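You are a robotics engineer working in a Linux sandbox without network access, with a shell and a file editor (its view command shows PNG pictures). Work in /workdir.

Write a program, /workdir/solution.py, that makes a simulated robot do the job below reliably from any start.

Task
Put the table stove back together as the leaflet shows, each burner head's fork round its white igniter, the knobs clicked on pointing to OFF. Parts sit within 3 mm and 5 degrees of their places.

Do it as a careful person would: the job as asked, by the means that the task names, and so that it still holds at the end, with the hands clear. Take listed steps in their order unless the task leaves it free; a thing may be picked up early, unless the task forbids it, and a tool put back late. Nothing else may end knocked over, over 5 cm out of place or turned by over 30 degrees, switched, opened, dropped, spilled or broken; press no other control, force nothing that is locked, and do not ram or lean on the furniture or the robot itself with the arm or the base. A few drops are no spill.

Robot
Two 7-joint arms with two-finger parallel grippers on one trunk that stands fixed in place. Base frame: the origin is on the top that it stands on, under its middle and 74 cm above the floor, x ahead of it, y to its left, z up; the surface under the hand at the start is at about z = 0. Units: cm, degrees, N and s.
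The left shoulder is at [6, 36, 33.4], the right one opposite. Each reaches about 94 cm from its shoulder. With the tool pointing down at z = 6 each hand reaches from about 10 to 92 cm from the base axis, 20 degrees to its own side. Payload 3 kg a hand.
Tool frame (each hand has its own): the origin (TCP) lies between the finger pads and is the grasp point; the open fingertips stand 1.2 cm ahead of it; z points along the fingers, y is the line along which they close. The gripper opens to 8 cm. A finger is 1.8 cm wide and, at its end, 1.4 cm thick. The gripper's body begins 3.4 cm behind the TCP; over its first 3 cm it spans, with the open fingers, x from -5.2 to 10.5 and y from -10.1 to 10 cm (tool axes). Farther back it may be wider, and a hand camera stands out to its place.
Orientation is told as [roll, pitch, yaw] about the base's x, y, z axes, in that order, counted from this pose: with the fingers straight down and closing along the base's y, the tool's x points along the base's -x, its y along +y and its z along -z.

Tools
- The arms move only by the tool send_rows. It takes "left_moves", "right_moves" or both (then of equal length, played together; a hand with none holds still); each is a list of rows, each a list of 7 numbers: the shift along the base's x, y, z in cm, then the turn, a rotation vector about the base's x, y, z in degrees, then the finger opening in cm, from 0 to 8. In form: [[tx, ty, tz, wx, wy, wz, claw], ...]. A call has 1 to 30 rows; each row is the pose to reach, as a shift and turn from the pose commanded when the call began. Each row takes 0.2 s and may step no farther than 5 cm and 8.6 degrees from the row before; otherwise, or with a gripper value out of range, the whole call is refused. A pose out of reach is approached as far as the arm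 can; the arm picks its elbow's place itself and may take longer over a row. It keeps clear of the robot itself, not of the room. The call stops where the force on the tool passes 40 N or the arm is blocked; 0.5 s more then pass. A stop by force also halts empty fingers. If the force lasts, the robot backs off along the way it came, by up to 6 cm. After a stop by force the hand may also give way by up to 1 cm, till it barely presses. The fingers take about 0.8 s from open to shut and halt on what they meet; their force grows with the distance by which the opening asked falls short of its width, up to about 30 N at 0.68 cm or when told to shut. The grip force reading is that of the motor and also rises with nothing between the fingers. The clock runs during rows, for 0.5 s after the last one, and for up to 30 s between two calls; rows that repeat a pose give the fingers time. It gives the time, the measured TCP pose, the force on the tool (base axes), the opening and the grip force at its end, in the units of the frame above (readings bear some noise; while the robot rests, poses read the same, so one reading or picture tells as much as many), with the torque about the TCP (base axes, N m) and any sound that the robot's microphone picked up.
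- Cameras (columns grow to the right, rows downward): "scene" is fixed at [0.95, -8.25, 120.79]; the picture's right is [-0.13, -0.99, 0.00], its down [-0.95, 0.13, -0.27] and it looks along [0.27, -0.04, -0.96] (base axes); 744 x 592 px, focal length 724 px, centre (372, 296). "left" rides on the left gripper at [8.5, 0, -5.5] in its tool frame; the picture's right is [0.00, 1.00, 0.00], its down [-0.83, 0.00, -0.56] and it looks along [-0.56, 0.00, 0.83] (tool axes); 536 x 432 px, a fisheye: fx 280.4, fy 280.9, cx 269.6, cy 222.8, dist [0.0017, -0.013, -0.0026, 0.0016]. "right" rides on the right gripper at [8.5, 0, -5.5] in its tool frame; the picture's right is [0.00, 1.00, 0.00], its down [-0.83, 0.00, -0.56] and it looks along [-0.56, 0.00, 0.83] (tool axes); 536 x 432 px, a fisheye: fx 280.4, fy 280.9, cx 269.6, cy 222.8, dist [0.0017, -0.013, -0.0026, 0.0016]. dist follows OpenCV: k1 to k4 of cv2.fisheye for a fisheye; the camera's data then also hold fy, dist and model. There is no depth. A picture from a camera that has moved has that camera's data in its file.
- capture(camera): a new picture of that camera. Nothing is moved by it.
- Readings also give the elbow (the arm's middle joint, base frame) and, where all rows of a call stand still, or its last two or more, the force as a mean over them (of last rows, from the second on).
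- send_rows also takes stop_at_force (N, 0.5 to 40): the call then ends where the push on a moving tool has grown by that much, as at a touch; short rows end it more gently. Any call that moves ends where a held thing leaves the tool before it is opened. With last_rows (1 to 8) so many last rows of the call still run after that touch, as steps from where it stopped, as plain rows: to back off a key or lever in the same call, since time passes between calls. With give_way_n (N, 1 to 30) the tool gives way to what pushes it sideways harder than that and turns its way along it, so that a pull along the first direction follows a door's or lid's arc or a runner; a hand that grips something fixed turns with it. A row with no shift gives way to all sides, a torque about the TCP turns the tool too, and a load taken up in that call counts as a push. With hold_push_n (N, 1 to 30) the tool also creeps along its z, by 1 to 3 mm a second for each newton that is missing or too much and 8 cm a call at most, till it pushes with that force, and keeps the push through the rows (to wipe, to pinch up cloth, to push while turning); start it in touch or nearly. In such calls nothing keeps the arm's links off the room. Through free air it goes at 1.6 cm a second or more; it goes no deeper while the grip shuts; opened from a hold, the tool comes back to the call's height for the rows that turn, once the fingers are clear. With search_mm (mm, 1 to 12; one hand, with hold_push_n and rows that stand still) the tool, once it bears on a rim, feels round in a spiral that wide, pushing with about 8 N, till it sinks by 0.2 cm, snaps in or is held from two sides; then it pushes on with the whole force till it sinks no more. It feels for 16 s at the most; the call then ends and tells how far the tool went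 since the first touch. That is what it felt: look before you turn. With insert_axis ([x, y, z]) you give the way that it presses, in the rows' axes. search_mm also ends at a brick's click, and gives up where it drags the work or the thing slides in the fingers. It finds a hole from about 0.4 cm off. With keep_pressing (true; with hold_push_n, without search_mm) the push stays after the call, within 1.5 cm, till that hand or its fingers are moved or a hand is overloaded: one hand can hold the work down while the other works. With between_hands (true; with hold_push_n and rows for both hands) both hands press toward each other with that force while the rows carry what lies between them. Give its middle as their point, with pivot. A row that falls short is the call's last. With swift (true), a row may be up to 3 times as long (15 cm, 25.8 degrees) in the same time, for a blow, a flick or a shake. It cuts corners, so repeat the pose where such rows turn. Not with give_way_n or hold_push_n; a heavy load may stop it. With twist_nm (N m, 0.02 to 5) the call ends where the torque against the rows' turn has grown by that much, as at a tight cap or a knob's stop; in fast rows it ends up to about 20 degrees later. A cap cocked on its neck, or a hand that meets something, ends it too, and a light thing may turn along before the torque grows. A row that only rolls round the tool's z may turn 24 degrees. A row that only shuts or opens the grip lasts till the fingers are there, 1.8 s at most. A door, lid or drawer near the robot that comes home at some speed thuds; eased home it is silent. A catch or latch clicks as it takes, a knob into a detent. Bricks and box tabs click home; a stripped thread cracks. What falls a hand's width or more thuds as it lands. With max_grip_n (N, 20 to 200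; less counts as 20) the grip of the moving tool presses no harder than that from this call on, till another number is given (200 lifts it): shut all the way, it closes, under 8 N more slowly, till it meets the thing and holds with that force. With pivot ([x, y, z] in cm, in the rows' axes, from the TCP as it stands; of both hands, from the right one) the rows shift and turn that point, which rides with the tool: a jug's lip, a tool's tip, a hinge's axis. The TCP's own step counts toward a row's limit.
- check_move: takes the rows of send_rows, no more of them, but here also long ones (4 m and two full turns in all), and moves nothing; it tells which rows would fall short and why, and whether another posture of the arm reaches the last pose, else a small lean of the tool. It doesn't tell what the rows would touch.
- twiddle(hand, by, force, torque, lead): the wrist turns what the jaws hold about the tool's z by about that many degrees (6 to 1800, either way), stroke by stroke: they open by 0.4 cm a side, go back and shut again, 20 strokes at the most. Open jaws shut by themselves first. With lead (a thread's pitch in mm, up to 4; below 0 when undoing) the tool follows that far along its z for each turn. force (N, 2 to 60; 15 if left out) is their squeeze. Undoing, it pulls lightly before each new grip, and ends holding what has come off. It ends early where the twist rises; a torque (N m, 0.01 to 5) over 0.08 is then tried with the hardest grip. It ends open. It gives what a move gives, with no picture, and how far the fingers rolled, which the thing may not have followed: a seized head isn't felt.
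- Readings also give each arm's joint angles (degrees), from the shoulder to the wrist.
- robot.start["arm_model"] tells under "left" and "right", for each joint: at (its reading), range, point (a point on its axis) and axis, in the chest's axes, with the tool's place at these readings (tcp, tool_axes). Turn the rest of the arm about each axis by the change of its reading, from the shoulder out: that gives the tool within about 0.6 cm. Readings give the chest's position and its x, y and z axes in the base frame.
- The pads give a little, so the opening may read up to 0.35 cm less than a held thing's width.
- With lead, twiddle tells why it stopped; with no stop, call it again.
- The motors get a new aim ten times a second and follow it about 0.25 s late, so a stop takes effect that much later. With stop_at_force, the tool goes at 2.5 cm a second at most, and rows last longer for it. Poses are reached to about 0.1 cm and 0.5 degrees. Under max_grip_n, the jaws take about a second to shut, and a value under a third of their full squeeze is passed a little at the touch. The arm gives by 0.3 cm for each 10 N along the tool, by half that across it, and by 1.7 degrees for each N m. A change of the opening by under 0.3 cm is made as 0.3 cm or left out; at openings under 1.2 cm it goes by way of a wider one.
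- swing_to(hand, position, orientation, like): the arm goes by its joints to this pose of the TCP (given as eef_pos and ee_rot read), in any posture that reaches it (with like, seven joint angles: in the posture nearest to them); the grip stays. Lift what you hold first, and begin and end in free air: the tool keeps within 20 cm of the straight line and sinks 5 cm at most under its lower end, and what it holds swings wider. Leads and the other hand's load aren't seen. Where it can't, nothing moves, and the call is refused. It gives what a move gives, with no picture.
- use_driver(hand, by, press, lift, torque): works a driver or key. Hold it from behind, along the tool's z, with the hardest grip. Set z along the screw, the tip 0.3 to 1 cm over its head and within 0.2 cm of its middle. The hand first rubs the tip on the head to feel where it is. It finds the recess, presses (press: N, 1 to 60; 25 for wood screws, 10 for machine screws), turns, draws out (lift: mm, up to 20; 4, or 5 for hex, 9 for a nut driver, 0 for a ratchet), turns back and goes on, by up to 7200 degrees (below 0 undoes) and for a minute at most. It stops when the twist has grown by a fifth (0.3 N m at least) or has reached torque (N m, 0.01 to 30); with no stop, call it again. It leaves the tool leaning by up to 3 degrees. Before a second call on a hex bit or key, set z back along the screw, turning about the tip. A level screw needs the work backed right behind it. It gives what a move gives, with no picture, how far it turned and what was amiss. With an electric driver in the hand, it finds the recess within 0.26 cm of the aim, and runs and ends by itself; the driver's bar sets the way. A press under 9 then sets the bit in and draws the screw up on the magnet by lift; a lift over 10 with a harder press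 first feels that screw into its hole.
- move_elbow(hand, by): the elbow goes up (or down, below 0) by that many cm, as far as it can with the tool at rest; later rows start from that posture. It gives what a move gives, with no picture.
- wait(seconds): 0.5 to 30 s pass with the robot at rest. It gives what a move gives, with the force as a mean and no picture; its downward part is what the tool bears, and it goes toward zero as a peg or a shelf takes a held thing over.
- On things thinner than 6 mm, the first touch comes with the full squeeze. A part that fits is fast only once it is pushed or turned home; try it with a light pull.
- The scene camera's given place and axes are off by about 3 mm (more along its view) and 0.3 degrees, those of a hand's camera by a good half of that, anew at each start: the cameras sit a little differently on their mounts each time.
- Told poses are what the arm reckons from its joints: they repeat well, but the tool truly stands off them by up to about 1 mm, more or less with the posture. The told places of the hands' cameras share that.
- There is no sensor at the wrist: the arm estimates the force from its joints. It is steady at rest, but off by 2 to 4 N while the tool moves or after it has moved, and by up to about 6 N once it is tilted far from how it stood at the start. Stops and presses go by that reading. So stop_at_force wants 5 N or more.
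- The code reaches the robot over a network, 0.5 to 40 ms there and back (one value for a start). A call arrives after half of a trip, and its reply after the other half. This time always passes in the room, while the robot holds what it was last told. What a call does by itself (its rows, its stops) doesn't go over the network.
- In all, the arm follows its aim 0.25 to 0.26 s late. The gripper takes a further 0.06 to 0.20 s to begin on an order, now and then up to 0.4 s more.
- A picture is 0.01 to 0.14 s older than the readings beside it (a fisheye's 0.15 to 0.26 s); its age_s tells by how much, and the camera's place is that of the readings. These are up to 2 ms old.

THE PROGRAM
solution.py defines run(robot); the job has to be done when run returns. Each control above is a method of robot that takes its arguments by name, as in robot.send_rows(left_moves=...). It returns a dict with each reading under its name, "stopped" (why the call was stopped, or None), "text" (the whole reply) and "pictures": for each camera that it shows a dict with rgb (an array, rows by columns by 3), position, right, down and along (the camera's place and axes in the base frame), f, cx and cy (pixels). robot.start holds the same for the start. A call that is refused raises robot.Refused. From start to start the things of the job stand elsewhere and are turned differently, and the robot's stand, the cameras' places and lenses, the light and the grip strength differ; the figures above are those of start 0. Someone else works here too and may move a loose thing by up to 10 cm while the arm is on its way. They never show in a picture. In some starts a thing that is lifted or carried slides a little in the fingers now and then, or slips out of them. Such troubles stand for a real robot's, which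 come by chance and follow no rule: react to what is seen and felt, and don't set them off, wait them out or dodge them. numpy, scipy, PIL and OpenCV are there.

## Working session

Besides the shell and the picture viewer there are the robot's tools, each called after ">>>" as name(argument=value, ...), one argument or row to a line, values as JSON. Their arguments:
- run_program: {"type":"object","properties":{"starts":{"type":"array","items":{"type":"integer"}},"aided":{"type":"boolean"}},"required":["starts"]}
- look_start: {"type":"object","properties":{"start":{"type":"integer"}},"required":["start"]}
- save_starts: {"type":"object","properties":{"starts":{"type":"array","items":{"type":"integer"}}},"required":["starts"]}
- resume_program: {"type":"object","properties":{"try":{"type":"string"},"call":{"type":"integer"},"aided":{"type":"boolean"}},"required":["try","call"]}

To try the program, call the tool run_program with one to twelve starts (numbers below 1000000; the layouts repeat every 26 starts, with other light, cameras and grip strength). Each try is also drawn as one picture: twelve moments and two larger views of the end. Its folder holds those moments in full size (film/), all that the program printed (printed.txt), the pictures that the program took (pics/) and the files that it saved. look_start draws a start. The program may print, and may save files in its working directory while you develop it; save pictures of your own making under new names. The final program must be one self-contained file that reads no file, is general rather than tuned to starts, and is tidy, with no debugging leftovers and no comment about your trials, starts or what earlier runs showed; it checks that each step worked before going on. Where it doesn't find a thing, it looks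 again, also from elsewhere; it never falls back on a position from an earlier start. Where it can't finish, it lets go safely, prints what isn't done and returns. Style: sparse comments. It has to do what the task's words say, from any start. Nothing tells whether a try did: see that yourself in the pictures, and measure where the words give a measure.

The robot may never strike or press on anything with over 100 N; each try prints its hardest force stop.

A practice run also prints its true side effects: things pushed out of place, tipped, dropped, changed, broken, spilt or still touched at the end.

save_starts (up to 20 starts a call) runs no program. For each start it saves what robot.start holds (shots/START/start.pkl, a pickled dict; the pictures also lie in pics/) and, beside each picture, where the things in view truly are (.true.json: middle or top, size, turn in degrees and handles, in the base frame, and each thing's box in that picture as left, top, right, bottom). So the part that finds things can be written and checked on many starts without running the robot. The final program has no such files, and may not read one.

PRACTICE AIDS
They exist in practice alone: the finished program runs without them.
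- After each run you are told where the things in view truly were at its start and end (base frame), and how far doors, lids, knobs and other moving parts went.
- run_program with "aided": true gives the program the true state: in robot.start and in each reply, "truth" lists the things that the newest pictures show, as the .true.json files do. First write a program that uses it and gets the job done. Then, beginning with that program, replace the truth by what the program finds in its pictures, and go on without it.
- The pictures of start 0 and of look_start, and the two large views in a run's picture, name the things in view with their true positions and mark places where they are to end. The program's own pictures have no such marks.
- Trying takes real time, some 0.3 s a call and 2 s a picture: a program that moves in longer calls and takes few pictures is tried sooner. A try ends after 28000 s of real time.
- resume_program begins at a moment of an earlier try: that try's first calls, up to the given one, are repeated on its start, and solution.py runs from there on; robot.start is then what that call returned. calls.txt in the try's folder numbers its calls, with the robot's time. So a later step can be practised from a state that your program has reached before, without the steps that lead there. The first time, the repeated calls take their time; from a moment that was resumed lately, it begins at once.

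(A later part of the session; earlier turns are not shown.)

>>> run_program(
  starts=[29,31,33,37,39,41,43,44,45,46,47,50],
  aided=true,
)

```text
start 29: the program ran to its end; ended at 750 s after 527 calls; force stops 0; side effects: none; picture: runs/014_start29/film.png
truly, at the start (base frame, cm): table stove middle [41.7, -8.0, 4.0], turned -90.0 degrees; large drip pan middle [12.6, 10.8, 0.7], turned 171.0 degrees; large burner head middle [27.1, 32.3, 0.9], turned -178.0 degrees; large flame crown middle [16.9, -26.1, 0.6], turned 66.0 degrees; large burner cap middle [26.9, 17.9, 0.7], turned 110.0 degrees; large pan support middle [48.5, 22.0, 2.6], turned -92.0 degrees; small drip pan middle [30.7, -39.8, 0.7], turned 11.0 degrees; small burner head middle [16.6, -43.4, 0.9], turned 19.0 degrees; small flame crown middle [14.1, -9.9, 0.6], turned 18.0 degrees; small burner cap middle [37.6, -58.5, 0.7], turned -72.0 degrees; small pan support middle [57.7, -37.7, 2.6], turned 87.0 degrees; coffee pot ring middle [24.1, -12.9, 0.6], turned -87.0 degrees; gas knob middle [25.0, -26.4, 1.4], turned -161.0 degrees; gas knob middle [41.9, -33.6, 1.4], turned -11.0 degrees; leaflet middle [67.4, -8.0, 13.3], turned -90.0 degrees
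truly, at the end (base frame, cm): table stove middle [41.7, -8.0, 4.0], turned -90.0 degrees; large drip pan middle [43.0, 1.7, 6.7], turned -87.0 degrees; large burner head middle [43.7, 1.7, 7.2], turned -90.0 degrees; large flame crown middle [43.1, 1.7, 8.2], turned -84.0 degrees; large burner cap middle [43.0, 1.6, 8.9], turned 95.0 degrees; large pan support middle [43.0, 1.7, 8.6], turned -180.0 degrees; small drip pan middle [42.9, -18.3, 6.7], turned -90.0 degrees; small burner head middle [43.7, -18.3, 7.2], turned -90.0 degrees; small flame crown middle [43.0, -18.3, 8.2], turned 79.0 degrees; small burner cap middle [43.0, -18.3, 8.9], turned -12.0 degrees; small pan support middle [43.1, -18.3, 8.6], turned 180.0 degrees; coffee pot ring middle [43.0, -18.4, 11.1], turned -73.0 degrees; gas knob middle [33.0, -4.4, 7.5], turned -89.0 degrees; gas knob middle [33.0, -11.6, 7.5], turned -89.0 degrees
refused | refused | refused | 209 fingers did not get down to the small burner head. | refused | refused | refused | 223 fingers did not get down to the small burner head. | 243 small burner head is out of reach. | refused | 302 fingers did not get down to the large flame crown. | refused | 315 fingers did not get down to the large flame crown. | refused | 327 fingers did not get down to the large flame crown. | refused | 345 fingers did not get down to the large flame crown. | refused | 364 fingers did not get down to the large flame crown. | refused | 384 fingers did not get down to the large flame crown. | refused | 402 fingers did not get down to the large flame crown. | 749 The stove is together.

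start 31: the program ran to its end; ended at 659 s after 462 calls; force stops 1, the hardest at 40 N; side effects: none; picture: runs/014_start31/film.png
truly, at the start (base frame, cm): table stove middle [43.6, 2.6, 4.0], turned -90.0 degrees; large drip pan middle [21.0, 33.7, 0.7], turned -158.0 degrees; large burner head middle [16.8, 49.9, 0.9], turned 90.0 degrees; large flame crown middle [25.2, -20.2, 0.6], turned 157.0 degrees; large burner cap middle [35.6, 46.5, 0.7], turned 165.0 degrees; large pan support middle [43.6, 32.2, 2.6], turned -99.0 degrees; small drip pan middle [22.0, -34.2, 0.7], turned 61.0 degrees; small burner head middle [21.3, -48.0, 0.9], turned 53.0 degrees; small flame crown middle [22.8, -5.3, 0.6], turned 53.0 degrees; small burner cap middle [47.1, -50.1, 0.7], turned 161.0 degrees; small pan support middle [46.1, -28.5, 2.6], turned -101.0 degrees; coffee pot ring middle [24.3, 7.9, 0.6], turned -139.0 degrees; gas knob middle [20.2, 20.6, 1.4], turned -91.0 degrees; gas knob middle [25.5, -11.6, 1.4], turned -180.0 degrees; leaflet middle [67.4, 2.0, 13.3], turned -90.0 degrees
truly, at the end (base frame, cm): table stove middle [43.6, 2.6, 4.0], turned -90.0 degrees; large drip pan middle [44.9, 12.3, 6.7], turned -89.0 degrees; large burner head middle [45.5, 12.3, 7.2], turned -90.0 degrees; large flame crown middle [44.9, 12.3, 8.2], turned -143.0 degrees; large burner cap middle [44.9, 12.3, 8.9], turned -165.0 degrees; large pan support middle [44.8, 12.4, 8.6], turned -180.0 degrees; small drip pan middle [44.9, -7.7, 6.7], turned -90.0 degrees; small burner head middle [45.6, -7.8, 7.2], turned -90.0 degrees; small flame crown middle [45.0, -7.8, 8.2], turned 68.0 degrees; small burner cap middle [45.0, -7.8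, 8.9], turned -169.0 degrees; small pan support middle [44.9, -7.8, 8.6], turned -90.0 degrees; coffee pot ring middle [44.9, -7.8, 11.1], turned -136.0 degrees; gas knob middle [34.9, -1.1, 7.5], turned -91.0 degrees; gas knob middle [34.9, 6.1, 7.5], turned -89.0 degrees
100 large drip pan hangs askew. | refused | refused | 294 small burner head has to be taken another way. | 659 The stove is together.

start 33: the program ran to its end; ended at 673 s after 483 calls; force stops 0; side effects: none; picture: runs/014_start33/film.png
truly, at the start (base frame, cm): table stove middle [44.0, 3.5, 4.0], turned -90.0 degrees; large drip pan middle [21.7, 37.6, 0.7], turned 55.0 degrees; large burner head middle [42.8, 50.8, 0.9], turned 126.0 degrees; large flame crown middle [23.0, -3.3, 0.6], turned 4.0 degrees; large burner cap middle [64.3, 39.9, 0.7], turned 170.0 degrees; large pan support middle [46.5, 32.5, 2.6], turned -90.0 degrees; small drip pan middle [20.4, -30.9, 0.7], turned 145.0 degrees; small burner head middle [30.7, -46.6, 0.9], turned 109.0 degrees; small flame crown middle [25.3, 8.7, 0.6], turned 82.0 degrees; small burner cap middle [46.4, -46.9, 0.7], turned 17.0 degrees; small pan support middle [51.4, -32.9, 2.6], turned 11.0 degrees; coffee pot ring middle [10.4, 1.3, 0.6], turned 89.0 degrees; gas knob middle [18.8, 20.9, 1.4], turned 18.0 degrees; gas knob middle [23.0, -11.8, 1.4], turned 177.0 degrees; leaflet middle [67.4, 2.0, 13.3], turned -90.0 degrees
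truly, at the end (base frame, cm): table stove middle [44.0, 3.5, 4.0], turned -90.0 degrees; large drip pan middle [45.3, 13.2, 6.7], turned -90.0 degrees; large burner head middle [45.9, 13.1, 7.2], turned -90.0 degrees; large flame crown middle [45.3, 13.1, 8.2], turned 33.0 degrees; large burner cap middle [45.3, 13.2, 8.9], turned 126.0 degrees; large pan support middle [45.3, 13.2, 8.6], turned -180.0 degrees; small drip pan middle [45.4, -6.9, 6.7], turned -90.0 degrees; small burner head middle [46.0, -6.8, 7.2], turned -89.0 degrees; small flame crown middle [45.3, -6.8, 8.2], turned 37.0 degrees; small burner cap middle [45.3, -6.8, 8.9], turned 18.0 degrees; small pan support middle [45.4, -6.8, 8.6], turned 0.0 degrees; coffee pot ring middle [45.5, -6.8, 11.1], turned 44.0 degrees; gas knob middle [35.3, -0.2, 7.5], turned -91.0 degrees; gas knob middle [35.3, 7.0, 7.5], turned -90.0 degrees
579 gas knob slipped out of the fingers. | refused | 624 fingers did not get down to the gas knob. | refused | 633 fingers did not get down to the gas knob. | 673 The stove is together.

start 37: the program ran to its end; ended at 946 s after 621 calls; force stops 0; side effects: none; picture: runs/014_start37/film.png
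truly, at the start (base frame, cm): table stove middle [42.2, 1.3, 4.0], turned -96.0 degrees; large drip pan middle [22.1, 42.5, 0.7], turned 152.0 degrees; large burner head middle [14.1, 18.8, 0.9], turned -89.0 degrees; large flame crown middle [13.1, -16.6, 0.6], turned 173.0 degrees; large burner cap middle [49.4, 48.1, 0.7], turned 91.0 degrees; large pan support middle [47.6, 32.9, 2.6], turned -86.0 degrees; small drip pan middle [22.5, -27.9, 0.7], turned -80.0 degrees; small burner head middle [30.1, -45.4, 0.9], turned 3.0 degrees; small flame crown middle [28.4, 28.5, 0.6], turned -171.0 degrees; small burner cap middle [33.4, -31.9, 0.7], turned -10.0 degrees; small pan support middle [48.0, -30.9, 2.6], turned -97.0 degrees; coffee pot ring middle [21.8, -8.5, 0.6], turned 72.0 degrees; gas knob middle [12.4, 0.0, 1.4], turned 163.0 degrees; gas knob middle [12.7, -9.2, 1.4], turned 78.0 degrees; leaflet middle [67.6, -0.4, 13.3], turned -90.0 degrees
truly, at the end (base frame, cm): table stove middle [42.2, 1.3, 4.0], turned -96.0 degrees; large drip pan middle [44.5, 10.8, 6.7], turned -96.0 degrees; large burner head middle [45.1, 10.8, 7.2], turned -96.0 degrees; large flame crown middle [44.5, 10.8, 8.2], turned -85.0 degrees; large burner cap middle [44.4, 10.8, 8.9], turned 10.0 degrees; large pan support middle [44.5, 10.9, 8.6], turned -96.0 degrees; small drip pan middle [42.2, -9.0, 6.7], turned -97.0 degrees; small burner head middle [43.0, -9.2, 7.2], turned -96.0 degrees; small flame crown middle [42.4, -9.1, 8.2], turned 124.0 degrees; small burner cap middle [42.3, -9.1, 8.9], turned 29.0 degrees; small pan support middle [42.3, -9.2, 8.6], turned -6.0 degrees; coffee pot ring middle [42.3, -9.2, 11.1], turned 66.0 degrees; gas knob middle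 [33.1, -1.3, 7.5], turned -96.0 degrees; gas knob middle [33.8, 5.8, 7.5], turned -97.0 degrees
183 large burner head slipped out of the fingers. | 279 small burner head is no longer where it was. | refused | 350 fingers did not get down to the small burner head. | refused | 370 fingers did not get down to the small burner head. | refused | 388 fingers did not get down to the small burner head. | refused | 409 fingers did not get down to the small burner head. | refused | 431 fingers did not get down to the small burner head. | refused | 449 fingers did not get down to the small burner head. | refused | 470 fingers did not get down to the small burner head. | 855 gas knob does not sit right. | 946 The stove is together.

start 39: the program ran to its end; ended at 900 s after 653 calls; force stops 0; side effects: none; picture: runs/014_start39/film.png
truly, at the start (base frame, cm): table stove middle [43.4, -6.6, 4.0], turned -87.0 degrees; large drip pan middle [15.5, 18.9, 0.7], turned -62.0 degrees; large burner head middle [27.3, 40.6, 0.9], turned -96.0 degrees; large flame crown middle [13.8, -8.9, 0.6], turned -104.0 degrees; large burner cap middle [53.1, 42.2, 0.7], turned -18.0 degrees; large pan support middle [43.5, 24.0, 2.6], turned -97.0 degrees; small drip pan middle [27.3, -33.2, 0.7], turned -1.0 degrees; small burner head middle [20.4, -46.3, 0.9], turned -176.0 degrees; small flame crown middle [22.4, 5.2, 0.6], turned -173.0 degrees; small burner cap middle [54.9, -49.6, 0.7], turned -112.0 degrees; small pan support middle [42.9, -38.7, 2.6], turned -169.0 degrees; coffee pot ring middle [22.3, -12.8, 0.6], turned -1.0 degrees; gas knob middle [15.4, 1.3, 1.4], turned -140.0 degrees; gas knob middle [25.2, -21.2, 1.4], turned -170.0 degrees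; leaflet middle [67.4, -8.0, 13.3], turned -90.0 degrees
truly, at the end (base frame, cm): table stove middle [43.4, -6.6, 4.0], turned -87.0 degrees; large drip pan middle [44.1, 3.2, 6.7], turned -87.0 degrees; large burner head middle [44.8, 3.2, 7.2], turned -88.0 degrees; large flame crown middle [44.1, 3.2, 8.2], turned -26.0 degrees; large burner cap middle [44.1, 3.2, 8.9], turned -60.0 degrees; large pan support middle [44.1, 3.3, 8.6], turned -177.0 degrees; small drip pan middle [45.2, -16.7, 6.7], turned -87.0 degrees; small burner head middle [45.9, -16.7, 7.2], turned -87.0 degrees; small flame crown middle [45.2, -16.7, 8.2], turned -35.0 degrees; small burner cap middle [45.2, -16.7, 8.9], turned -124.0 degrees; small pan support middle [45.2, -16.7, 8.6], turned 93.0 degrees; coffee pot ring middle [45.2, -16.8, 11.1], turned 32.0 degrees; gas knob middle [34.4, -3.4, 7.5], turned -88.0 degrees; gas knob middle [34.8, -10.6, 7.5], turned -85.0 degrees
refused | refused | refused | refused | refused | 316 small burner head does not go home. | refused | refused | refused | refused | 676 small pan support is no longer where it was. | 806 gas knob has to be taken another way. | 900 The stove is together.

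start 41: the program ran to its end; ended at 697 s after 485 calls; force stops 0; side effects: none; picture: runs/014_start41/film.png
truly, at the start (base frame, cm): table stove middle [43.8, 3.0, 4.0], turned -89.0 degrees; large drip pan middle [29.4, 37.4, 0.7], turned 58.0 degrees; large burner head middle [52.6, 51.5, 0.9], turned -112.0 degrees; large flame crown middle [18.7, -10.5, 0.6], turned 57.0 degrees; large burner cap middle [34.4, 53.9, 0.7], turned 116.0 degrees; large pan support middle [55.3, 36.8, 2.6], turned -175.0 degrees; small drip pan middle [35.0, -32.6, 0.7], turned -176.0 degrees; small burner head middle [20.2, -51.2, 0.9], turned 115.0 degrees; small flame crown middle [7.7, 20.6, 0.6], turned 149.0 degrees; small burner cap middle [45.9, -41.2, 0.7], turned 32.0 degrees; small pan support middle [52.4, -27.5, 2.6], turned -95.0 degrees; coffee pot ring middle [21.0, 9.2, 0.6], turned -48.0 degrees; gas knob middle [13.2, 8.5, 1.4], turned -5.0 degrees; gas knob middle [26.1, -22.0, 1.4], turned -54.0 degrees; leaflet middle [67.4, 2.0, 13.3], turned -90.0 degrees
truly, at the end (base frame, cm): table stove middle [43.8, 3.0, 4.0], turned -89.0 degrees; large drip pan middle [44.8, 12.6, 6.7], turned -89.0 degrees; large burner head middle [45.5, 12.7, 7.2], turned -91.0 degrees; large flame crown middle [44.5, 12.2, 8.6], turned 73.0 degrees; large burner cap middle [50.3, 19.2, 7.1], turned 71.0 degrees; large pan support middle [55.3, 36.8, 2.6], turned -175.0 degrees; small drip pan middle [45.2, -7.3, 6.7], turned -88.0 degrees; small burner head middle [45.8, -7.3, 7.2], turned -89.0 degrees; small flame crown middle [45.2, -7.3, 8.2], turned -136.0 degrees; small burner cap middle [45.9, -41.2, 0.7], turned 32.0 degrees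; small pan support middle [52.4, -27.5, 2.6], turned -95.0 degrees; coffee pot ring middle [44.4, 11.3, 9.6], turned -46.0 degrees; gas knob middle [13.2, 8.5, 1.4], turned -5.0 degrees; gas knob middle [26.1, -22.0, 1.4], turned -54.0 degrees
refused | 374 large burner cap slipped out of the fingers. | 465 large burner cap does not go home. | 565 large burner cap does not go home. | 620 large burner cap does not sit right. | 632 fingers did not get down to the large burner cap. | 643 fingers did not get down to the large burner cap. | 694 large burner cap does not sit right. | 694 Stopping: the large burner cap could not be fitted. | 697 Not done: large burner cap, small burner cap, large pan support, small pan support, coffee pot ring, gas knob, gas knob.

start 43: the program ran to its end; ended at 866 s after 622 calls; force stops 0; side effects: none; picture: runs/014_start43/film.png
truly, at the start (base frame, cm): table stove middle [43.8, 1.2, 4.0], turned -89.0 degrees; large drip pan middle [22.9, 33.4, 0.7], turned 23.0 degrees; large burner head middle [25.4, 48.2, 0.9], turned -26.0 degrees; large flame crown middle [24.4, -11.2, 0.6], turned -62.0 degrees; large burner cap middle [58.6, 54.2, 0.7], turned -83.0 degrees; large pan support middle [49.3, 38.8, 2.6], turned -67.0 degrees; small drip pan middle [18.3, -27.1, 0.7], turned -2.0 degrees; small burner head middle [30.8, -28.7, 0.9], turned 32.0 degrees; small flame crown middle [23.4, 10.4, 0.6], turned 108.0 degrees; small burner cap middle [53.5, -49.7, 0.7], turned -127.0 degrees; small pan support middle [44.9, -34.1, 2.6], turned -39.0 degrees; coffee pot ring middle [12.3, 7.4, 0.6], turned 155.0 degrees; gas knob middle [12.4, 16.4, 1.4], turned 74.0 degrees; gas knob middle [12.0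, -4.5, 1.4], turned -57.0 degrees; leaflet middle [67.5, 1.4, 13.3], turned -90.0 degrees
truly, at the end (base frame, cm): table stove middle [43.8, 1.2, 4.0], turned -89.0 degrees; large drip pan middle [45.0, 11.0, 6.7], turned -90.0 degrees; large burner head middle [45.7, 10.9, 7.2], turned -89.0 degrees; large flame crown middle [44.9, 10.8, 8.2], turned -2.0 degrees; large burner cap middle [44.9, 10.9, 8.9], turned -146.0 degrees; large pan support middle [44.9, 10.9, 8.6], turned -90.0 degrees; small drip pan middle [45.3, -9.1, 6.7], turned -90.0 degrees; small burner head middle [45.9, -9.0, 7.2], turned -90.0 degrees; small flame crown middle [45.2, -9.0, 8.2], turned 109.0 degrees; small burner cap middle [45.2, -9.1, 8.9], turned -111.0 degrees; small pan support middle [45.3, -9.2, 8.6], turned 1.0 degrees; coffee pot ring middle [45.3, -9.1, 11.1], turned 68.0 degrees; gas knob middle [35.1, -2.5, 7.5], turned -88.0 degrees; gas knob middle [35.0, 4.7, 7.5], turned -88.0 degrees
refused | 128 fingers did not get down to the small drip pan. | refused | 139 fingers did not get down to the small drip pan. | refused | refused | refused | refused | 263 large burner head does not go home. | 574 small pan support slipped out of the fingers. | 667 coffee pot ring slipped out of the fingers. | 775 gas knob has to be taken another way. | 865 The stove is together.

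start 44: the program ran to its end; ended at 715 s after 500 calls; force stops 0; side effects: none; picture: runs/014_start44/film.png
truly, at the start (base frame, cm): table stove middle [43.0, -0.3, 4.0], turned -92.0 degrees; large drip pan middle [25.6, 31.3, 0.7], turned -150.0 degrees; large burner head middle [42.6, 49.4, 0.9], turned 73.0 degrees; large flame crown middle [13.3, -19.3, 0.6], turned -60.0 degrees; large burner cap middle [18.9, 46.7, 0.7], turned -92.0 degrees; large pan support middle [46.9, 34.7, 2.6], turned -99.0 degrees; small drip pan middle [38.4, -33.8, 0.7], turned 83.0 degrees; small burner head middle [42.0, -50.2, 0.9], turned -86.0 degrees; small flame crown middle [25.8, 16.9, 0.6], turned 175.0 degrees; small burner cap middle [22.2, -18.9, 0.7], turned -128.0 degrees; small pan support middle [56.2, -30.6, 2.6], turned -72.0 degrees; coffee pot ring middle [22.2, 8.8, 0.6], turned 5.0 degrees; gas knob middle [14.1, 12.6, 1.4], turned -98.0 degrees; gas knob middle [9.1, 0.7, 1.4], turned -106.0 degrees; leaflet middle [67.4, 2.0, 13.3], turned -90.0 degrees
truly, at the end (base frame, cm): table stove middle [43.0, -0.3, 4.0], turned -92.0 degrees; large drip pan middle [44.4, 9.4, 6.7], turned -91.0 degrees; large burner head middle [45.1, 9.3, 7.2], turned -91.0 degrees; large flame crown middle [44.4, 9.3, 8.2], turned 26.0 degrees; large burner cap middle [44.4, 9.3, 8.9], turned 40.0 degrees; large pan support middle [44.5, 9.4, 8.6], turned -92.0 degrees; small drip pan middle [43.9, -10.5, 6.7], turned -92.0 degrees; small burner head middle [44.6, -10.6, 7.2], turned -92.0 degrees; small flame crown middle [43.9, -10.6, 8.2], turned 143.0 degrees; small burner cap middle [43.9, -10.6, 8.9], turned -115.0 degrees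; small pan support middle [44.1, -10.5, 8.6], turned 89.0 degrees; coffee pot ring middle [44.1, -10.5, 11.1], turned -43.0 degrees; gas knob middle [34.4, 3.6, 7.5], turned -91.0 degrees; gas knob middle [34.2, -3.6, 7.5], turned -92.0 degrees
refused | refused | refused | refused | refused | 641 gas knob has to be taken another way. | 715 The stove is together.

start 45: the program ran to its end; ended at 721 s after 494 calls; force stops 0; side effects: none; picture: runs/014_start45/film.png
truly, at the start (base frame, cm): table stove middle [43.2, -8.2, 4.0], turned -88.0 degrees; large drip pan middle [31.0, 24.0, 0.7], turned -167.0 degrees; large burner head middle [25.8, 38.4, 0.9], turned -60.0 degrees; large flame crown middle [23.8, -3.0, 0.6], turned -100.0 degrees; large burner cap middle [43.6, 41.8, 0.7], turned 8.0 degrees; large pan support middle [55.6, 22.6, 2.6], turned -87.0 degrees; small drip pan middle [26.8, -40.0, 0.7], turned 149.0 degrees; small burner head middle [12.9, -48.9, 0.9], turned 28.0 degrees; small flame crown middle [16.9, -21.8, 0.6], turned 133.0 degrees; small burner cap middle [38.6, -48.7, 0.7], turned 109.0 degrees; small pan support middle [52.6, -38.9, 2.6], turned 154.0 degrees; coffee pot ring middle [8.2, -16.4, 0.6], turned -168.0 degrees; gas knob middle [23.2, 7.3, 1.4], turned 1.0 degrees; gas knob middle [16.2, 5.5, 1.4], turned 103.0 degrees; leaflet middle [67.4, -8.0, 13.3], turned -90.0 degrees
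truly, at the end (base frame, cm): table stove middle [43.2, -8.2, 4.0], turned -88.0 degrees; large drip pan middle [44.2, 1.6, 6.7], turned -88.0 degrees; large burner head middle [44.8, 1.5, 7.2], turned -89.0 degrees; large flame crown middle [44.1, 1.5, 8.2], turned -84.0 degrees; large burner cap middle [44.1, 1.4, 8.9], turned -99.0 degrees; large pan support middle [44.2, 1.6, 8.6], turned -88.0 degrees; small drip pan middle [44.9, -18.5, 6.7], turned -88.0 degrees; small burner head middle [45.5, -18.4, 7.2], turned -88.0 degrees; small flame crown middle [44.8, -18.4, 8.2], turned 165.0 degrees; small burner cap middle [44.8, -18.4, 8.9], turned 171.0 degrees; small pan support middle [44.9, -18.5, 8.6], turned -88.0 degrees; coffee pot ring middle [44.9, -18.5, 11.1], turned -133.0 degrees; gas knob middle [34.6, -12.1, 7.5], turned -87.0 degrees; gas knob middle [34.4, -4.9, 7.5], turned -87.0 degrees
94 large drip pan slipped out of the fingers. | refused | refused | refused | 374 small flame crown is no longer where it was. | 720 The stove is together.

start 46: the program ran to its end; ended at 601 s after 361 calls; force stops 0; side effects: none; picture: runs/014_start46/film.png
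truly, at the start (base frame, cm): table stove middle [34.7, 7.5, 4.0], turned -92.0 degrees; large drip pan middle [21.7, 41.4, 0.7], turned 161.0 degrees; large burner head middle [30.9, 57.6, 0.9], turned -126.0 degrees; large flame crown middle [14.4, -7.3, 0.6], turned 168.0 degrees; large burner cap middle [55.8, 49.1, 0.7], turned -177.0 degrees; large pan support middle [42.2, 37.0, 2.6], turned -94.0 degrees; small drip pan middle [21.4, -25.3, 0.7], turned -174.0 degrees; small burner head middle [24.6, -40.1, 0.9], turned 105.0 degrees; small flame crown middle [17.0, 24.0, 0.6], turned 17.0 degrees; small burner cap middle [36.0, -34.1, 0.7], turned 162.0 degrees; small pan support middle [38.7, -21.4, 2.6], turned 174.0 degrees; coffee pot ring middle [17.1, 3.1, 0.6], turned 159.0 degrees; gas knob middle [17.1, 15.6, 1.4], turned 71.0 degrees; gas knob middle [6.3, 10.8, 1.4], turned 97.0 degrees; leaflet middle [60.1, 3.3, 13.3], turned -88.0 degrees
truly, at the end (base frame, cm): table stove middle [34.7, 7.5, 4.0], turned -92.0 degrees; large drip pan middle [36.1, 17.1, 6.7], turned -92.0 degrees; large burner head middle [36.9, 17.2, 7.2], turned -92.0 degrees; large flame crown middle [36.2, 17.1, 8.2], turned -149.0 degrees; large burner cap middle [55.8, 49.1, 0.7], turned -177.0 degrees; large pan support middle [42.2, 37.0, 2.6], turned -94.0 degrees; small drip pan middle [35.7, -2.9, 6.7], turned -92.0 degrees; small burner head middle [36.3, -2.9, 7.2], turned -92.0 degrees; small flame crown middle [17.0, 24.0, 0.6], turned 17.0 degrees; small burner cap middle [36.0, -34.1, 0.7], turned 162.0 degrees; small pan support middle [38.7, -21.4, 2.6], turned 174.0 degrees; coffee pot ring middle [17.1, 3.1, 0.6], turned 159.0 degrees; gas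 knob middle [17.1, 15.6, 1.4], turned 71.0 degrees; gas knob middle [6.3, 10.8, 1.4], turned 97.0 degrees
183 large burner head slipped out of the fingers. | 261 large burner head slipped out of the fingers. | refused | 437 fingers did not get down to the small flame crown. | refused | 451 fingers did not get down to the small flame crown. | refused | 473 fingers did not get down to the small flame crown. | refused | 495 fingers did not get down to the small flame crown. | refused | 516 fingers did not get down to the small flame crown. | refused | 537 fingers did not get down to the small flame crown. | refused | 558 fingers did not get down to the small flame crown. | refused | 577 fingers did not get down to the small flame crown. | refused | 595 fingers did not get down to the small flame crown. | 598 Stopping: the small flame crown could not be fitted. | 600 Not done: small flame crown, large burner cap, small burner cap, large pan support, small pan support, coffee pot ring, gas knob,

start 47: the program ran to its end; ended at 732 s after 480 calls; force stops 0; side effects: none; picture: runs/014_start47/film.png
truly, at the start (base frame, cm): table stove middle [43.6, -16.6, 4.0], turned -88.0 degrees; large drip pan middle [20.1, 10.5, 0.7], turned 144.0 degrees; large burner head middle [42.2, 33.6, 0.9], turned -9.0 degrees; large flame crown middle [24.9, -26.3, 0.6], turned -65.0 degrees; large burner cap middle [34.4, 11.3, 0.7], turned -173.0 degrees; large pan support middle [47.0, 13.8, 2.6], turned -90.0 degrees; small drip pan middle [38.2, -50.8, 0.7], turned -179.0 degrees; small burner head middle [45.0, -69.6, 0.9], turned 128.0 degrees; small flame crown middle [21.9, -7.6, 0.6], turned -143.0 degrees; small burner cap middle [46.7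, -62.2, 0.7], turned -98.0 degrees; small pan support middle [54.7, -48.1, 2.6], turned -5.0 degrees; coffee pot ring middle [12.4, -8.9, 0.6], turned 117.0 degrees; gas knob middle [32.6, -40.5, 1.4], turned 65.0 degrees; gas knob middle [17.5, -41.2, 1.4], turned -66.0 degrees; leaflet middle [67.6, -16.8, 13.3], turned -90.0 degrees
truly, at the end (base frame, cm): table stove middle [43.6, -16.6, 4.0], turned -88.0 degrees; large drip pan middle [44.6, -6.9, 6.7], turned -88.0 degrees; large burner head middle [45.2, -6.8, 7.2], turned -89.0 degrees; large flame crown middle [44.6, -6.9, 8.2], turned -48.0 degrees; large burner cap middle [44.6, -6.8, 8.9], turned 173.0 degrees; large pan support middle [44.6, -6.8, 8.6], turned 2.0 degrees; small drip pan middle [45.1, -26.8, 6.7], turned -89.0 degrees; small burner head middle [45.8, -26.9, 7.2], turned -88.0 degrees; small flame crown middle [45.1, -27.0, 8.2], turned -97.0 degrees; small burner cap middle [45.0, -27.0, 8.9], turned -21.0 degrees; small pan support middle [45.2, -26.8, 8.6], turned 2.0 degrees; coffee pot ring middle [45.2, -26.9, 11.1], turned 134.0 degrees; gas knob middle [34.7, -13.2, 7.5], turned -87.0 degrees; gas knob middle [34.9, -20.4, 7.5], turned -88.0 degrees
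507 gas knob has to be taken another way. | refused | 584 fingers did not get down to the gas knob. | 599 gas knob is out of reach. | refused | 622 fingers did not get down to the gas knob. | 637 gas knob is out of reach. | 674 gas knob has to be taken another way. | 731 The stove is together.

start 50: the program ran to its end; ended at 751 s after 534 calls; force stops 0; side effects: none; picture: runs/014_start50/film.png
truly, at the start (base frame, cm): table stove middle [40.9, -20.5, 4.0], turned -93.0 degrees; large drip pan middle [15.6, 17.1, 0.7], turned 0.0 degrees; large burner head middle [51.3, 26.0, 0.9], turned -138.0 degrees; large flame crown middle [21.3, -63.0, 0.6], turned 126.0 degrees; large burner cap middle [60.9, 23.6, 0.7], turned 83.0 degrees; large pan support middle [47.4, 10.9, 2.6], turned -91.0 degrees; small drip pan middle [33.0, -50.5, 0.7], turned -176.0 degrees; small burner head middle [40.9, -71.8, 0.9], turned -141.0 degrees; small flame crown middle [20.2, -20.1, 0.6], turned -126.0 degrees; small burner cap middle [36.5, -62.7, 0.7], turned 52.0 degrees; small pan support middle [53.6, -51.0, 2.6], turned -65.0 degrees; coffee pot ring middle [22.9, 0.0, 0.6], turned 77.0 degrees; gas knob middle [32.3, 6.1, 1.4], turned 117.0 degrees; gas knob middle [23.0, -35.5, 1.4], turned 146.0 degrees; leaflet middle [66.6, -17.8, 13.3], turned -89.0 degrees
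truly, at the end (base frame, cm): table stove middle [40.9, -20.5, 4.0], turned -93.0 degrees; large drip pan middle [42.8, -10.9, 6.7], turned -93.0 degrees; large burner head middle [43.4, -10.9, 7.2], turned -94.0 degrees; large flame crown middle [42.7, -10.9, 8.2], turned 2.0 degrees; large burner cap middle [42.7, -10.8, 8.9], turned 33.0 degrees; large pan support middle [42.8, -10.8, 8.6], turned 176.0 degrees; small drip pan middle [41.4, -30.7, 6.7], turned -93.0 degrees; small burner head middle [42.1, -30.9, 7.2], turned -95.0 degrees; small flame crown middle [41.5, -30.9, 8.2], turned -85.0 degrees; small burner cap middle [41.5, -30.9, 8.9], turned 34.0 degrees; small pan support middle [41.5, -30.8, 8.6], turned -4.0 degrees; coffee pot ring middle [41.5, -30.8, 11.1], turned -1.0 degrees; gas knob middle [32.3, 6.1, 1.4], turned 117.0 degrees; gas knob middle [23.0, -35.5, 1.4], turned 146.0 degrees
175 large burner head slipped out of the fingers. | 394 large burner cap is no longer where it was. | refused | 623 fingers did not get down to the gas knob. | refused | 640 fingers did not get down to the gas knob. | refused | 652 fingers did not get down to the gas knob. | refused | 668 fingers did not get down to the gas knob. | refused | 682 fingers did not get down to the gas knob. | refused | 699 fingers did not get down to the gas knob. | refused | 715 fingers did not get down to the gas knob. | refused | 732 fingers did not get down to the gas knob. | refused | 744 fingers did not get down to the gas knob. | 745 Stopping: the gas knob could not be fitted. | 751 Not done: gas knob, gas knob.
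```

```bash
cd /workdir/runs; for f in 014_*/trace.txt; do grep -A1 REFUSED $f | grep -v '^--' | sed -e 's/REFUSED swing_to the \(.\).* arm refused a move: /\1 /' -e 's/F \[.*out of reach, approached as far as the arm can://' -e 's/it found no way there; nothing moved/NOWAY/' | paste - - | cut -c1-290 | sed "s/^/${f:9:2} /" | tr -s ' ' | head -5; done
```

```text
29 201.5 r NOWAY [ -28. 5. -18. 166. -143. -14. -14.] [ -36. 8. -18. 165. -161. -19. -1.]	 202.8 send_rows right [ 17.52 -44.27 7.96] row 4 (row 4: the arm would meet the robot's body; short by 0.7 cm and 1.0 degrees)"]
29 203.8 r NOWAY [ -27. 8. -26. 166. -156. -19. -6.] [ -36. 8. -18. 165. -161. -19. -1.]	 204.9 send_rows right [ 17.53 -44.26 7.94] row 1 (row 1: the arm would meet the robot's body; short by 0.7 cm and 1.0 degrees)"]
29 204.9 r NOWAY [ -27. 8. -26. 166. -156. -19. -6.] [ -50. 18. -8. 164. -150. -11. -17.]	 204.9 swing_to right [ 17.53 -44.26 7.94] row 1 (row 1: the arm would meet the robot's body; short by 0.7 cm and 1.0 degrees)"]
29 216.8 r NOWAY [ -3. 2. -48. 166. -165. -24. 6.] [ -19. 10. -30. 165. -161. -20. -11.]	 217.8 send_rows right [ 17.33 -44.28 9.78] row 2 (row 2: the arm would meet the robot's body; short by 0.6 cm and 3.0 degrees)"]
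29 218.8 r NOWAY [ -5. 5. -47. 165. -161. -23. -3.] [ -16. 10. -33. 164. -161. -20. -13.]	 219.9 send_rows right [ 17.34 -44.28 9.79] row 1 (row 1: the arm would meet the robot's body; short by 0.4 cm and 3.0 degrees)"]
31 219.6 l NOWAY [ 50. 11. -18. 160. -154. -22. 186.] [-34. 3. 4. 152. 24. 16. 127.]	 229.7 send_rows left [49.44 39.85 11.99] row 2 (row 2: joint 6, 7 at its end (1 is at the shoulder); short by 1.4 cm and 4.0 degrees)']
31 240.6 l NOWAY [ 36. 24. -62. 148. -90. -26. 208.] [-14. 3. -15. 152. 27. 17. 125.]	 248.9 #34 inspect large burner head 0.69 err [ 0.01 -0. 0.04] yaw 0.1 tilt 0.3/1 true [45.5, 12.3, 13.6] gap 5.35
33 620.5 r NOWAY [ 49. 22. 28. 120. -15. 42. -200.] [ 56. 35. 20. 118. -23. 30. -193.]	 622.0 send_rows right [18.9 20.89 8.82] row 4 (row 4: the arm would meet the robot's body; short by 0.4 cm and 0.0 degrees)"]
33 629.5 r NOWAY [ 50. 22. 28. 120. -15. 42. -199.] [ 56. 35. 20. 118. -23. 30. -193.]	 631.2 send_rows right [18.97 20.84 8.74] row 5 (row 5: the arm would meet the robot's body; short by 2.1 cm and 0.0 degrees)"]
37 345.1 l NOWAY [-44. 70. -56. 60. 63. 65. -46.] [-48. 77. -54. 64. 71. 58. -57.]	 347.3 send_rows left [ 24.74 -40.87 5.3 ] row 7 (row 7: the arm would meet the robot's body; short by 1.9 cm and 0.0 degrees)"]
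37 365.4 l NOWAY [-47. 63. -44. 63. 47. 57. 153.] [-53. 70. -39. 66. 53. 48. 143.]	 367.5 send_rows left [ 24.74 -40.94 5.19] row 7 (row 7: the arm would meet the robot's body; short by 1.8 cm and 0.0 degrees)"]
37 384.4 l NOWAY [-28. 70. -61. 86. 60. 29. 189.] [-36. 78. -50. 80. 56. 19. 195.]	 385.5 send_rows left [ 23.97 -40.6 12.98] row 2 (row 2: the arm would meet the robot's body; short by 1.7 cm and 0.0 degrees)"]
37 404.6 l NOWAY [-46. 66. -50. 61. 57. 62. -45.] [-51. 73. -45. 64. 62. 54. -55.]	 406.8 send_rows left [ 24.7 -40.84 5.18] row 7 (row 7: the arm would meet the robot's body; short by 1.8 cm and 0.0 degrees)"]
37 426.5 l NOWAY [-48. 63. -43. 63. 47. 57. 153.] [-53. 71. -39. 66. 53. 48. 143.]	 428.7 send_rows left [ 24.73 -40.97 5.13] row 7 (row 7: the arm would meet the robot's body; short by 1.8 cm and 0.0 degrees)"]
39 250.2 r NOWAY [ -21. 13. -29. 159. -153. -24. -5.] [ -5. -2. -11. 167. -68. 0. -77.]	 257.1 r NOWAY [ 49. 13. -60. 148. -140. -14. 4.] [ 14. 6. 12. 141. 0. 45. -173.]
39 263.5 send_rows right [ 53.5 -26.29 13.75] row 3 (row 3: joint 5, 6 at its end (1 is at the shoulder); short by 0.4 cm and 2.0 degrees)']	 277.0 r NOWAY [ 48. 11. -34. 145. -126. -22. -56.] [ 33. 6. -7. 141. 3. 46. -175.]
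39 282.9 send_rows right [ 52.77 -17.31 15.44] row 2 (row 2: joint 5, 6 at its end (1 is at the shoulder); short by 0.4 cm and 2.0 degrees)']	 291.6 r NOWAY [ 67. 33. -48. 112. -162. -33. -3.] [ 48. 1. -31. 155. -43. 11. -100.]
39 299.5 r NOWAY [ 80. 31. -66. 129. -137. -28. 5.] [ 33. 6. -7. 141. 3. 46. -175.]	 306.5 send_rows right [ 55.93 -16.7 14.49] row 3 (row 3: joint 5, 6 at its end (1 is at the shoulder); short by 0.8 cm and 5.0 degrees)']
39 317.6 r NOWAY [ 65. 36. -46. 108. -163. -33. 12.] [ -57. -3. 18. 157. -154. -30. 57.]	 317.6 swing_to right [ 53.25 -16.97 14.63] row 2 (row 2: joint 5, 6 at its end (1 is at the shoulder); short by 0.4 cm and 0.0 degrees)']
41 223.6 r NOWAY [ 18. 16. -25. 162. 139. -19. -21.] [ 51. 7. -16. 153. -12. -1. 17.]	 237.9 #33 inspect small burner head 0.75 err [ 0.06 -0.02 -0.03] yaw 0.4 tilt 0.4/1 true [45.8, -7.2, 13.7] gap 3.89
43 123.9 l NOWAY [-66. 24. -10. 115. 6. 42. -48.] [-68. 38. -7. 113. 9. 30. -49.]	 125.3 send_rows left [ 20.93 -22.72 11.09] row 3 (row 3: the arm would meet the robot's body; short by 2.0 cm and 0.0 degrees)"]
43 136.0 l NOWAY [-58. 30. -18. 106. 12. 46. -4.] [-62. 43. -13. 104. 15. 35. -7.]	 137.3 send_rows left [ 23.2 -25.91 11.01] row 3 (row 3: the arm would meet the robot's body; short by 1.8 cm and 0.0 degrees)"]
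43 203.3 l NOWAY [ 3. 10. 36. 157. 158. -16. 26.] [ -6. 2. 23. 167. 91. -5. 68.]	 209.1 l NOWAY [-22. 7. 32. 155. 136. -10. 16.] [-10. -1. 16. 167. 50. 6. 90.]
43 213.5 l NOWAY [-61. 24. 68. 146. 128. -22. 3.] [-24. 5. -9. 145. 2. 29. 175.]	 223.5 send_rows left [49.92 15.85 12.61] row 1 (row 1: joint 5, 6 at its end (1 is at the shoulder); short by 1.0 cm and 4.0 degrees)']
43 238.2 l NOWAY [-51. 8. 20. 152. 114. -12. 72.] [-49. 4. 13. 158. 56. 4. 103.]	 245.0 #34 inspect large burner head 0.57 err [ 0.02 -0.01 0. ] yaw 0.8 tilt 0.7/1 true [45.6, 10.9, 13.6] gap 5.33
44 355.8 l NOWAY [ 28. 12. 28. 160. 154. -22. 6.] [-23. -3. 3. 155. 2. 26. -3.]	 366.1 send_rows left [47.96 30.31 13.76] row 2 (row 2: joint 6, 7 at its end (1 is at the shoulder); short by 1.0 cm and 2.0 degrees)']
44 366.9 l NOWAY [ -65. 32. 65. 129. 139. -32. -119.] [-31. 0. -3. 152. 3. 15. -5.]	 366.9 swing_to left [47.71 30.04 13.74] row 1 (row 1: joint 6, 7 at its end (1 is at the shoulder); short by 1.6 cm and 3.0 degrees)']
44 386.4 l NOWAY [ -79. 36. 59. 128. 111. -33. -118.] [-63. 1. 27. 156. 33. 14. -50.]	 390.5 send_rows left [45.05 5.95 13.01] row 2 (row 2: joint 6, 7 at its end (1 is at the shoulder); short by 1.2 cm and 4.0 degrees)']
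44 391.3 l NOWAY [ -98. 42. 74. 135. 93. -33. -119.] [-47. 0. 13. 152. 2. 15. -5.]	 391.3 swing_to left [44.72 6.27 12.98] row 1 (row 1: joint 6, 7 at its end (1 is at the shoulder); short by 1.1 cm and 3.0 degrees)']
44 408.9 l NOWAY [ -75. 21. 44. 140. 101. -24. -112.] [-46. 2. 10. 146. 24. 28. -85.]	 416.0 #60 inspect large burner cap 0.83 err [0.09 0.09 0.05] yaw 0.0 tilt 2.4/2 true [44.5, 9.4, 15.3] gap 5.64
45 285.4 r NOWAY [ 67. 47. -99. 144. 55. 61. -1.] [ 63. 80. -95. 169. 53. 101. -59.]	 291.5 #41 match small burner head 0.85 err [-0.03 0.01 0. ] yaw -0.5 tilt 0.0/0 true [12.9, -48.9, 0.9]
45 291.5 r NOWAY [ 74. 46. -114. 173. 32. 76. -37.] [ 63. 80. -95. 169. 53. 101. -59.]	 296.3 #42 locate 0.73 moved [-0.02 -0. ] 0.26
45 302.5 r NOWAY [ 54. 74. -70. 166. 73. 88. -58.] [ 63. 80. -95. 169. 53. 101. -59.]	 305.8 #43 inspect small burner head 0.72 err [-0.03 0.01 0.05] yaw -0.8 tilt 1.2/0 true [12.8, -48.8, 14.4] gap 3.79
46 432.7 r NOWAY [ 65. 27. 9. 111. -6. 43. 78.] [ 70. 39. 9. 112. -11. 30. 87.]	 434.8 send_rows right [17.8 24.05 4.5 ] row 7 (row 7: the arm would meet the robot's body; short by 1.6 cm and 0.0 degrees)"]
46 446.5 r NOWAY [ 59. 28. 15. 110. -10. 44. 80.] [ 65. 39. 14. 112. -17. 31. 91.]	 448.7 send_rows right [17.79 24.02 4.46] row 7 (row 7: the arm would meet the robot's body; short by 1.6 cm and 0.0 degrees)"]
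46 468.3 r NOWAY [ 59. 28. 15. 110. -10. 44. 80.] [ 65. 39. 14. 112. -17. 31. 91.]	 470.4 send_rows right [17.81 24.04 4.49] row 7 (row 7: the arm would meet the robot's body; short by 1.6 cm and 0.0 degrees)"]
46 490.9 r NOWAY [ 60. 28. 14. 110. -10. 44. 79.] [ 65. 39. 14. 112. -17. 31. 91.]	 493.1 send_rows right [17.77 23.99 4.42] row 7 (row 7: the arm would meet the robot's body; short by 1.6 cm and 0.0 degrees)"]
46 511.9 r NOWAY [ 65. 27. 9. 110. -6. 44. 77.] [ 70. 39. 9. 112. -11. 30. 87.]	 514.1 send_rows right [17.81 24.02 4.44] row 7 (row 7: the arm would meet the robot's body; short by 1.6 cm and 0.0 degrees)"]
47 579.8 l NOWAY [-47. 72. -47. 61. 44. 61. 70.] [-47. 77. -52. 62. 35. 55. 71.]	 581.2 send_rows left [ 19.56 -40.55 5.04] row 4 (row 4: the arm would meet the robot's body; short by 0.7 cm and 1.0 degrees)"]
47 618.4 l NOWAY [-47. 76. -52. 58. 40. 60. 62.] [-45. 78. -55. 64. 39. 55. 67.]	 619.6 send_rows left [ 20.48 -40.84 5.74] row 3 (row 3: the arm would meet the robot's body; short by 1.9 cm and 3.0 degrees)"]
50 619.8 l NOWAY [-34. 78. -69. 72. 69. 72. 26.] [-36. 83. -70. 73. 77. 74. 17.]	 620.7 send_rows left [ 24.49 -35.84 7.3 ] row 2 (row 2: the arm would meet the robot's body; short by 1.2 cm and 1.0 degrees)"]
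50 636.9 l NOWAY [-36. 74. -65. 72. 66. 70. 206.] [-38. 78. -63. 73. 69. 69. 197.]	 637.8 send_rows left [ 24.89 -35.92 7.47] row 2 (row 2: the arm would meet the robot's body; short by 1.4 cm and 1.0 degrees)"]
50 648.0 l NOWAY [-27. 68. -70. 84. 62. 63. 199.] [-31. 76. -62. 82. 66. 54. 199.]	 649.4 send_rows left [ 23.1 -35.33 11.53] row 4 (row 4: the arm would meet the robot's body; short by 1.5 cm and 0.0 degrees)"]
50 665.1 l NOWAY [-34. 79. -71. 71. 72. 74. 26.] [-35. 84. -72. 72. 78. 74. 19.]	 666.0 send_rows left [ 24.38 -35.82 6.93] row 2 (row 2: the arm would meet the robot's body; short by 0.7 cm and 1.0 degrees)"]
50 679.1 l NOWAY [-35. 76. -66. 71. 68. 71. 27.] [-36. 81. -67. 73. 73. 71. 19.]	 680.1 send_rows left [ 24.42 -35.8 6.76] row 2 (row 2: the arm would meet the robot's body; short by 0.5 cm and 0.0 degrees)"]
```

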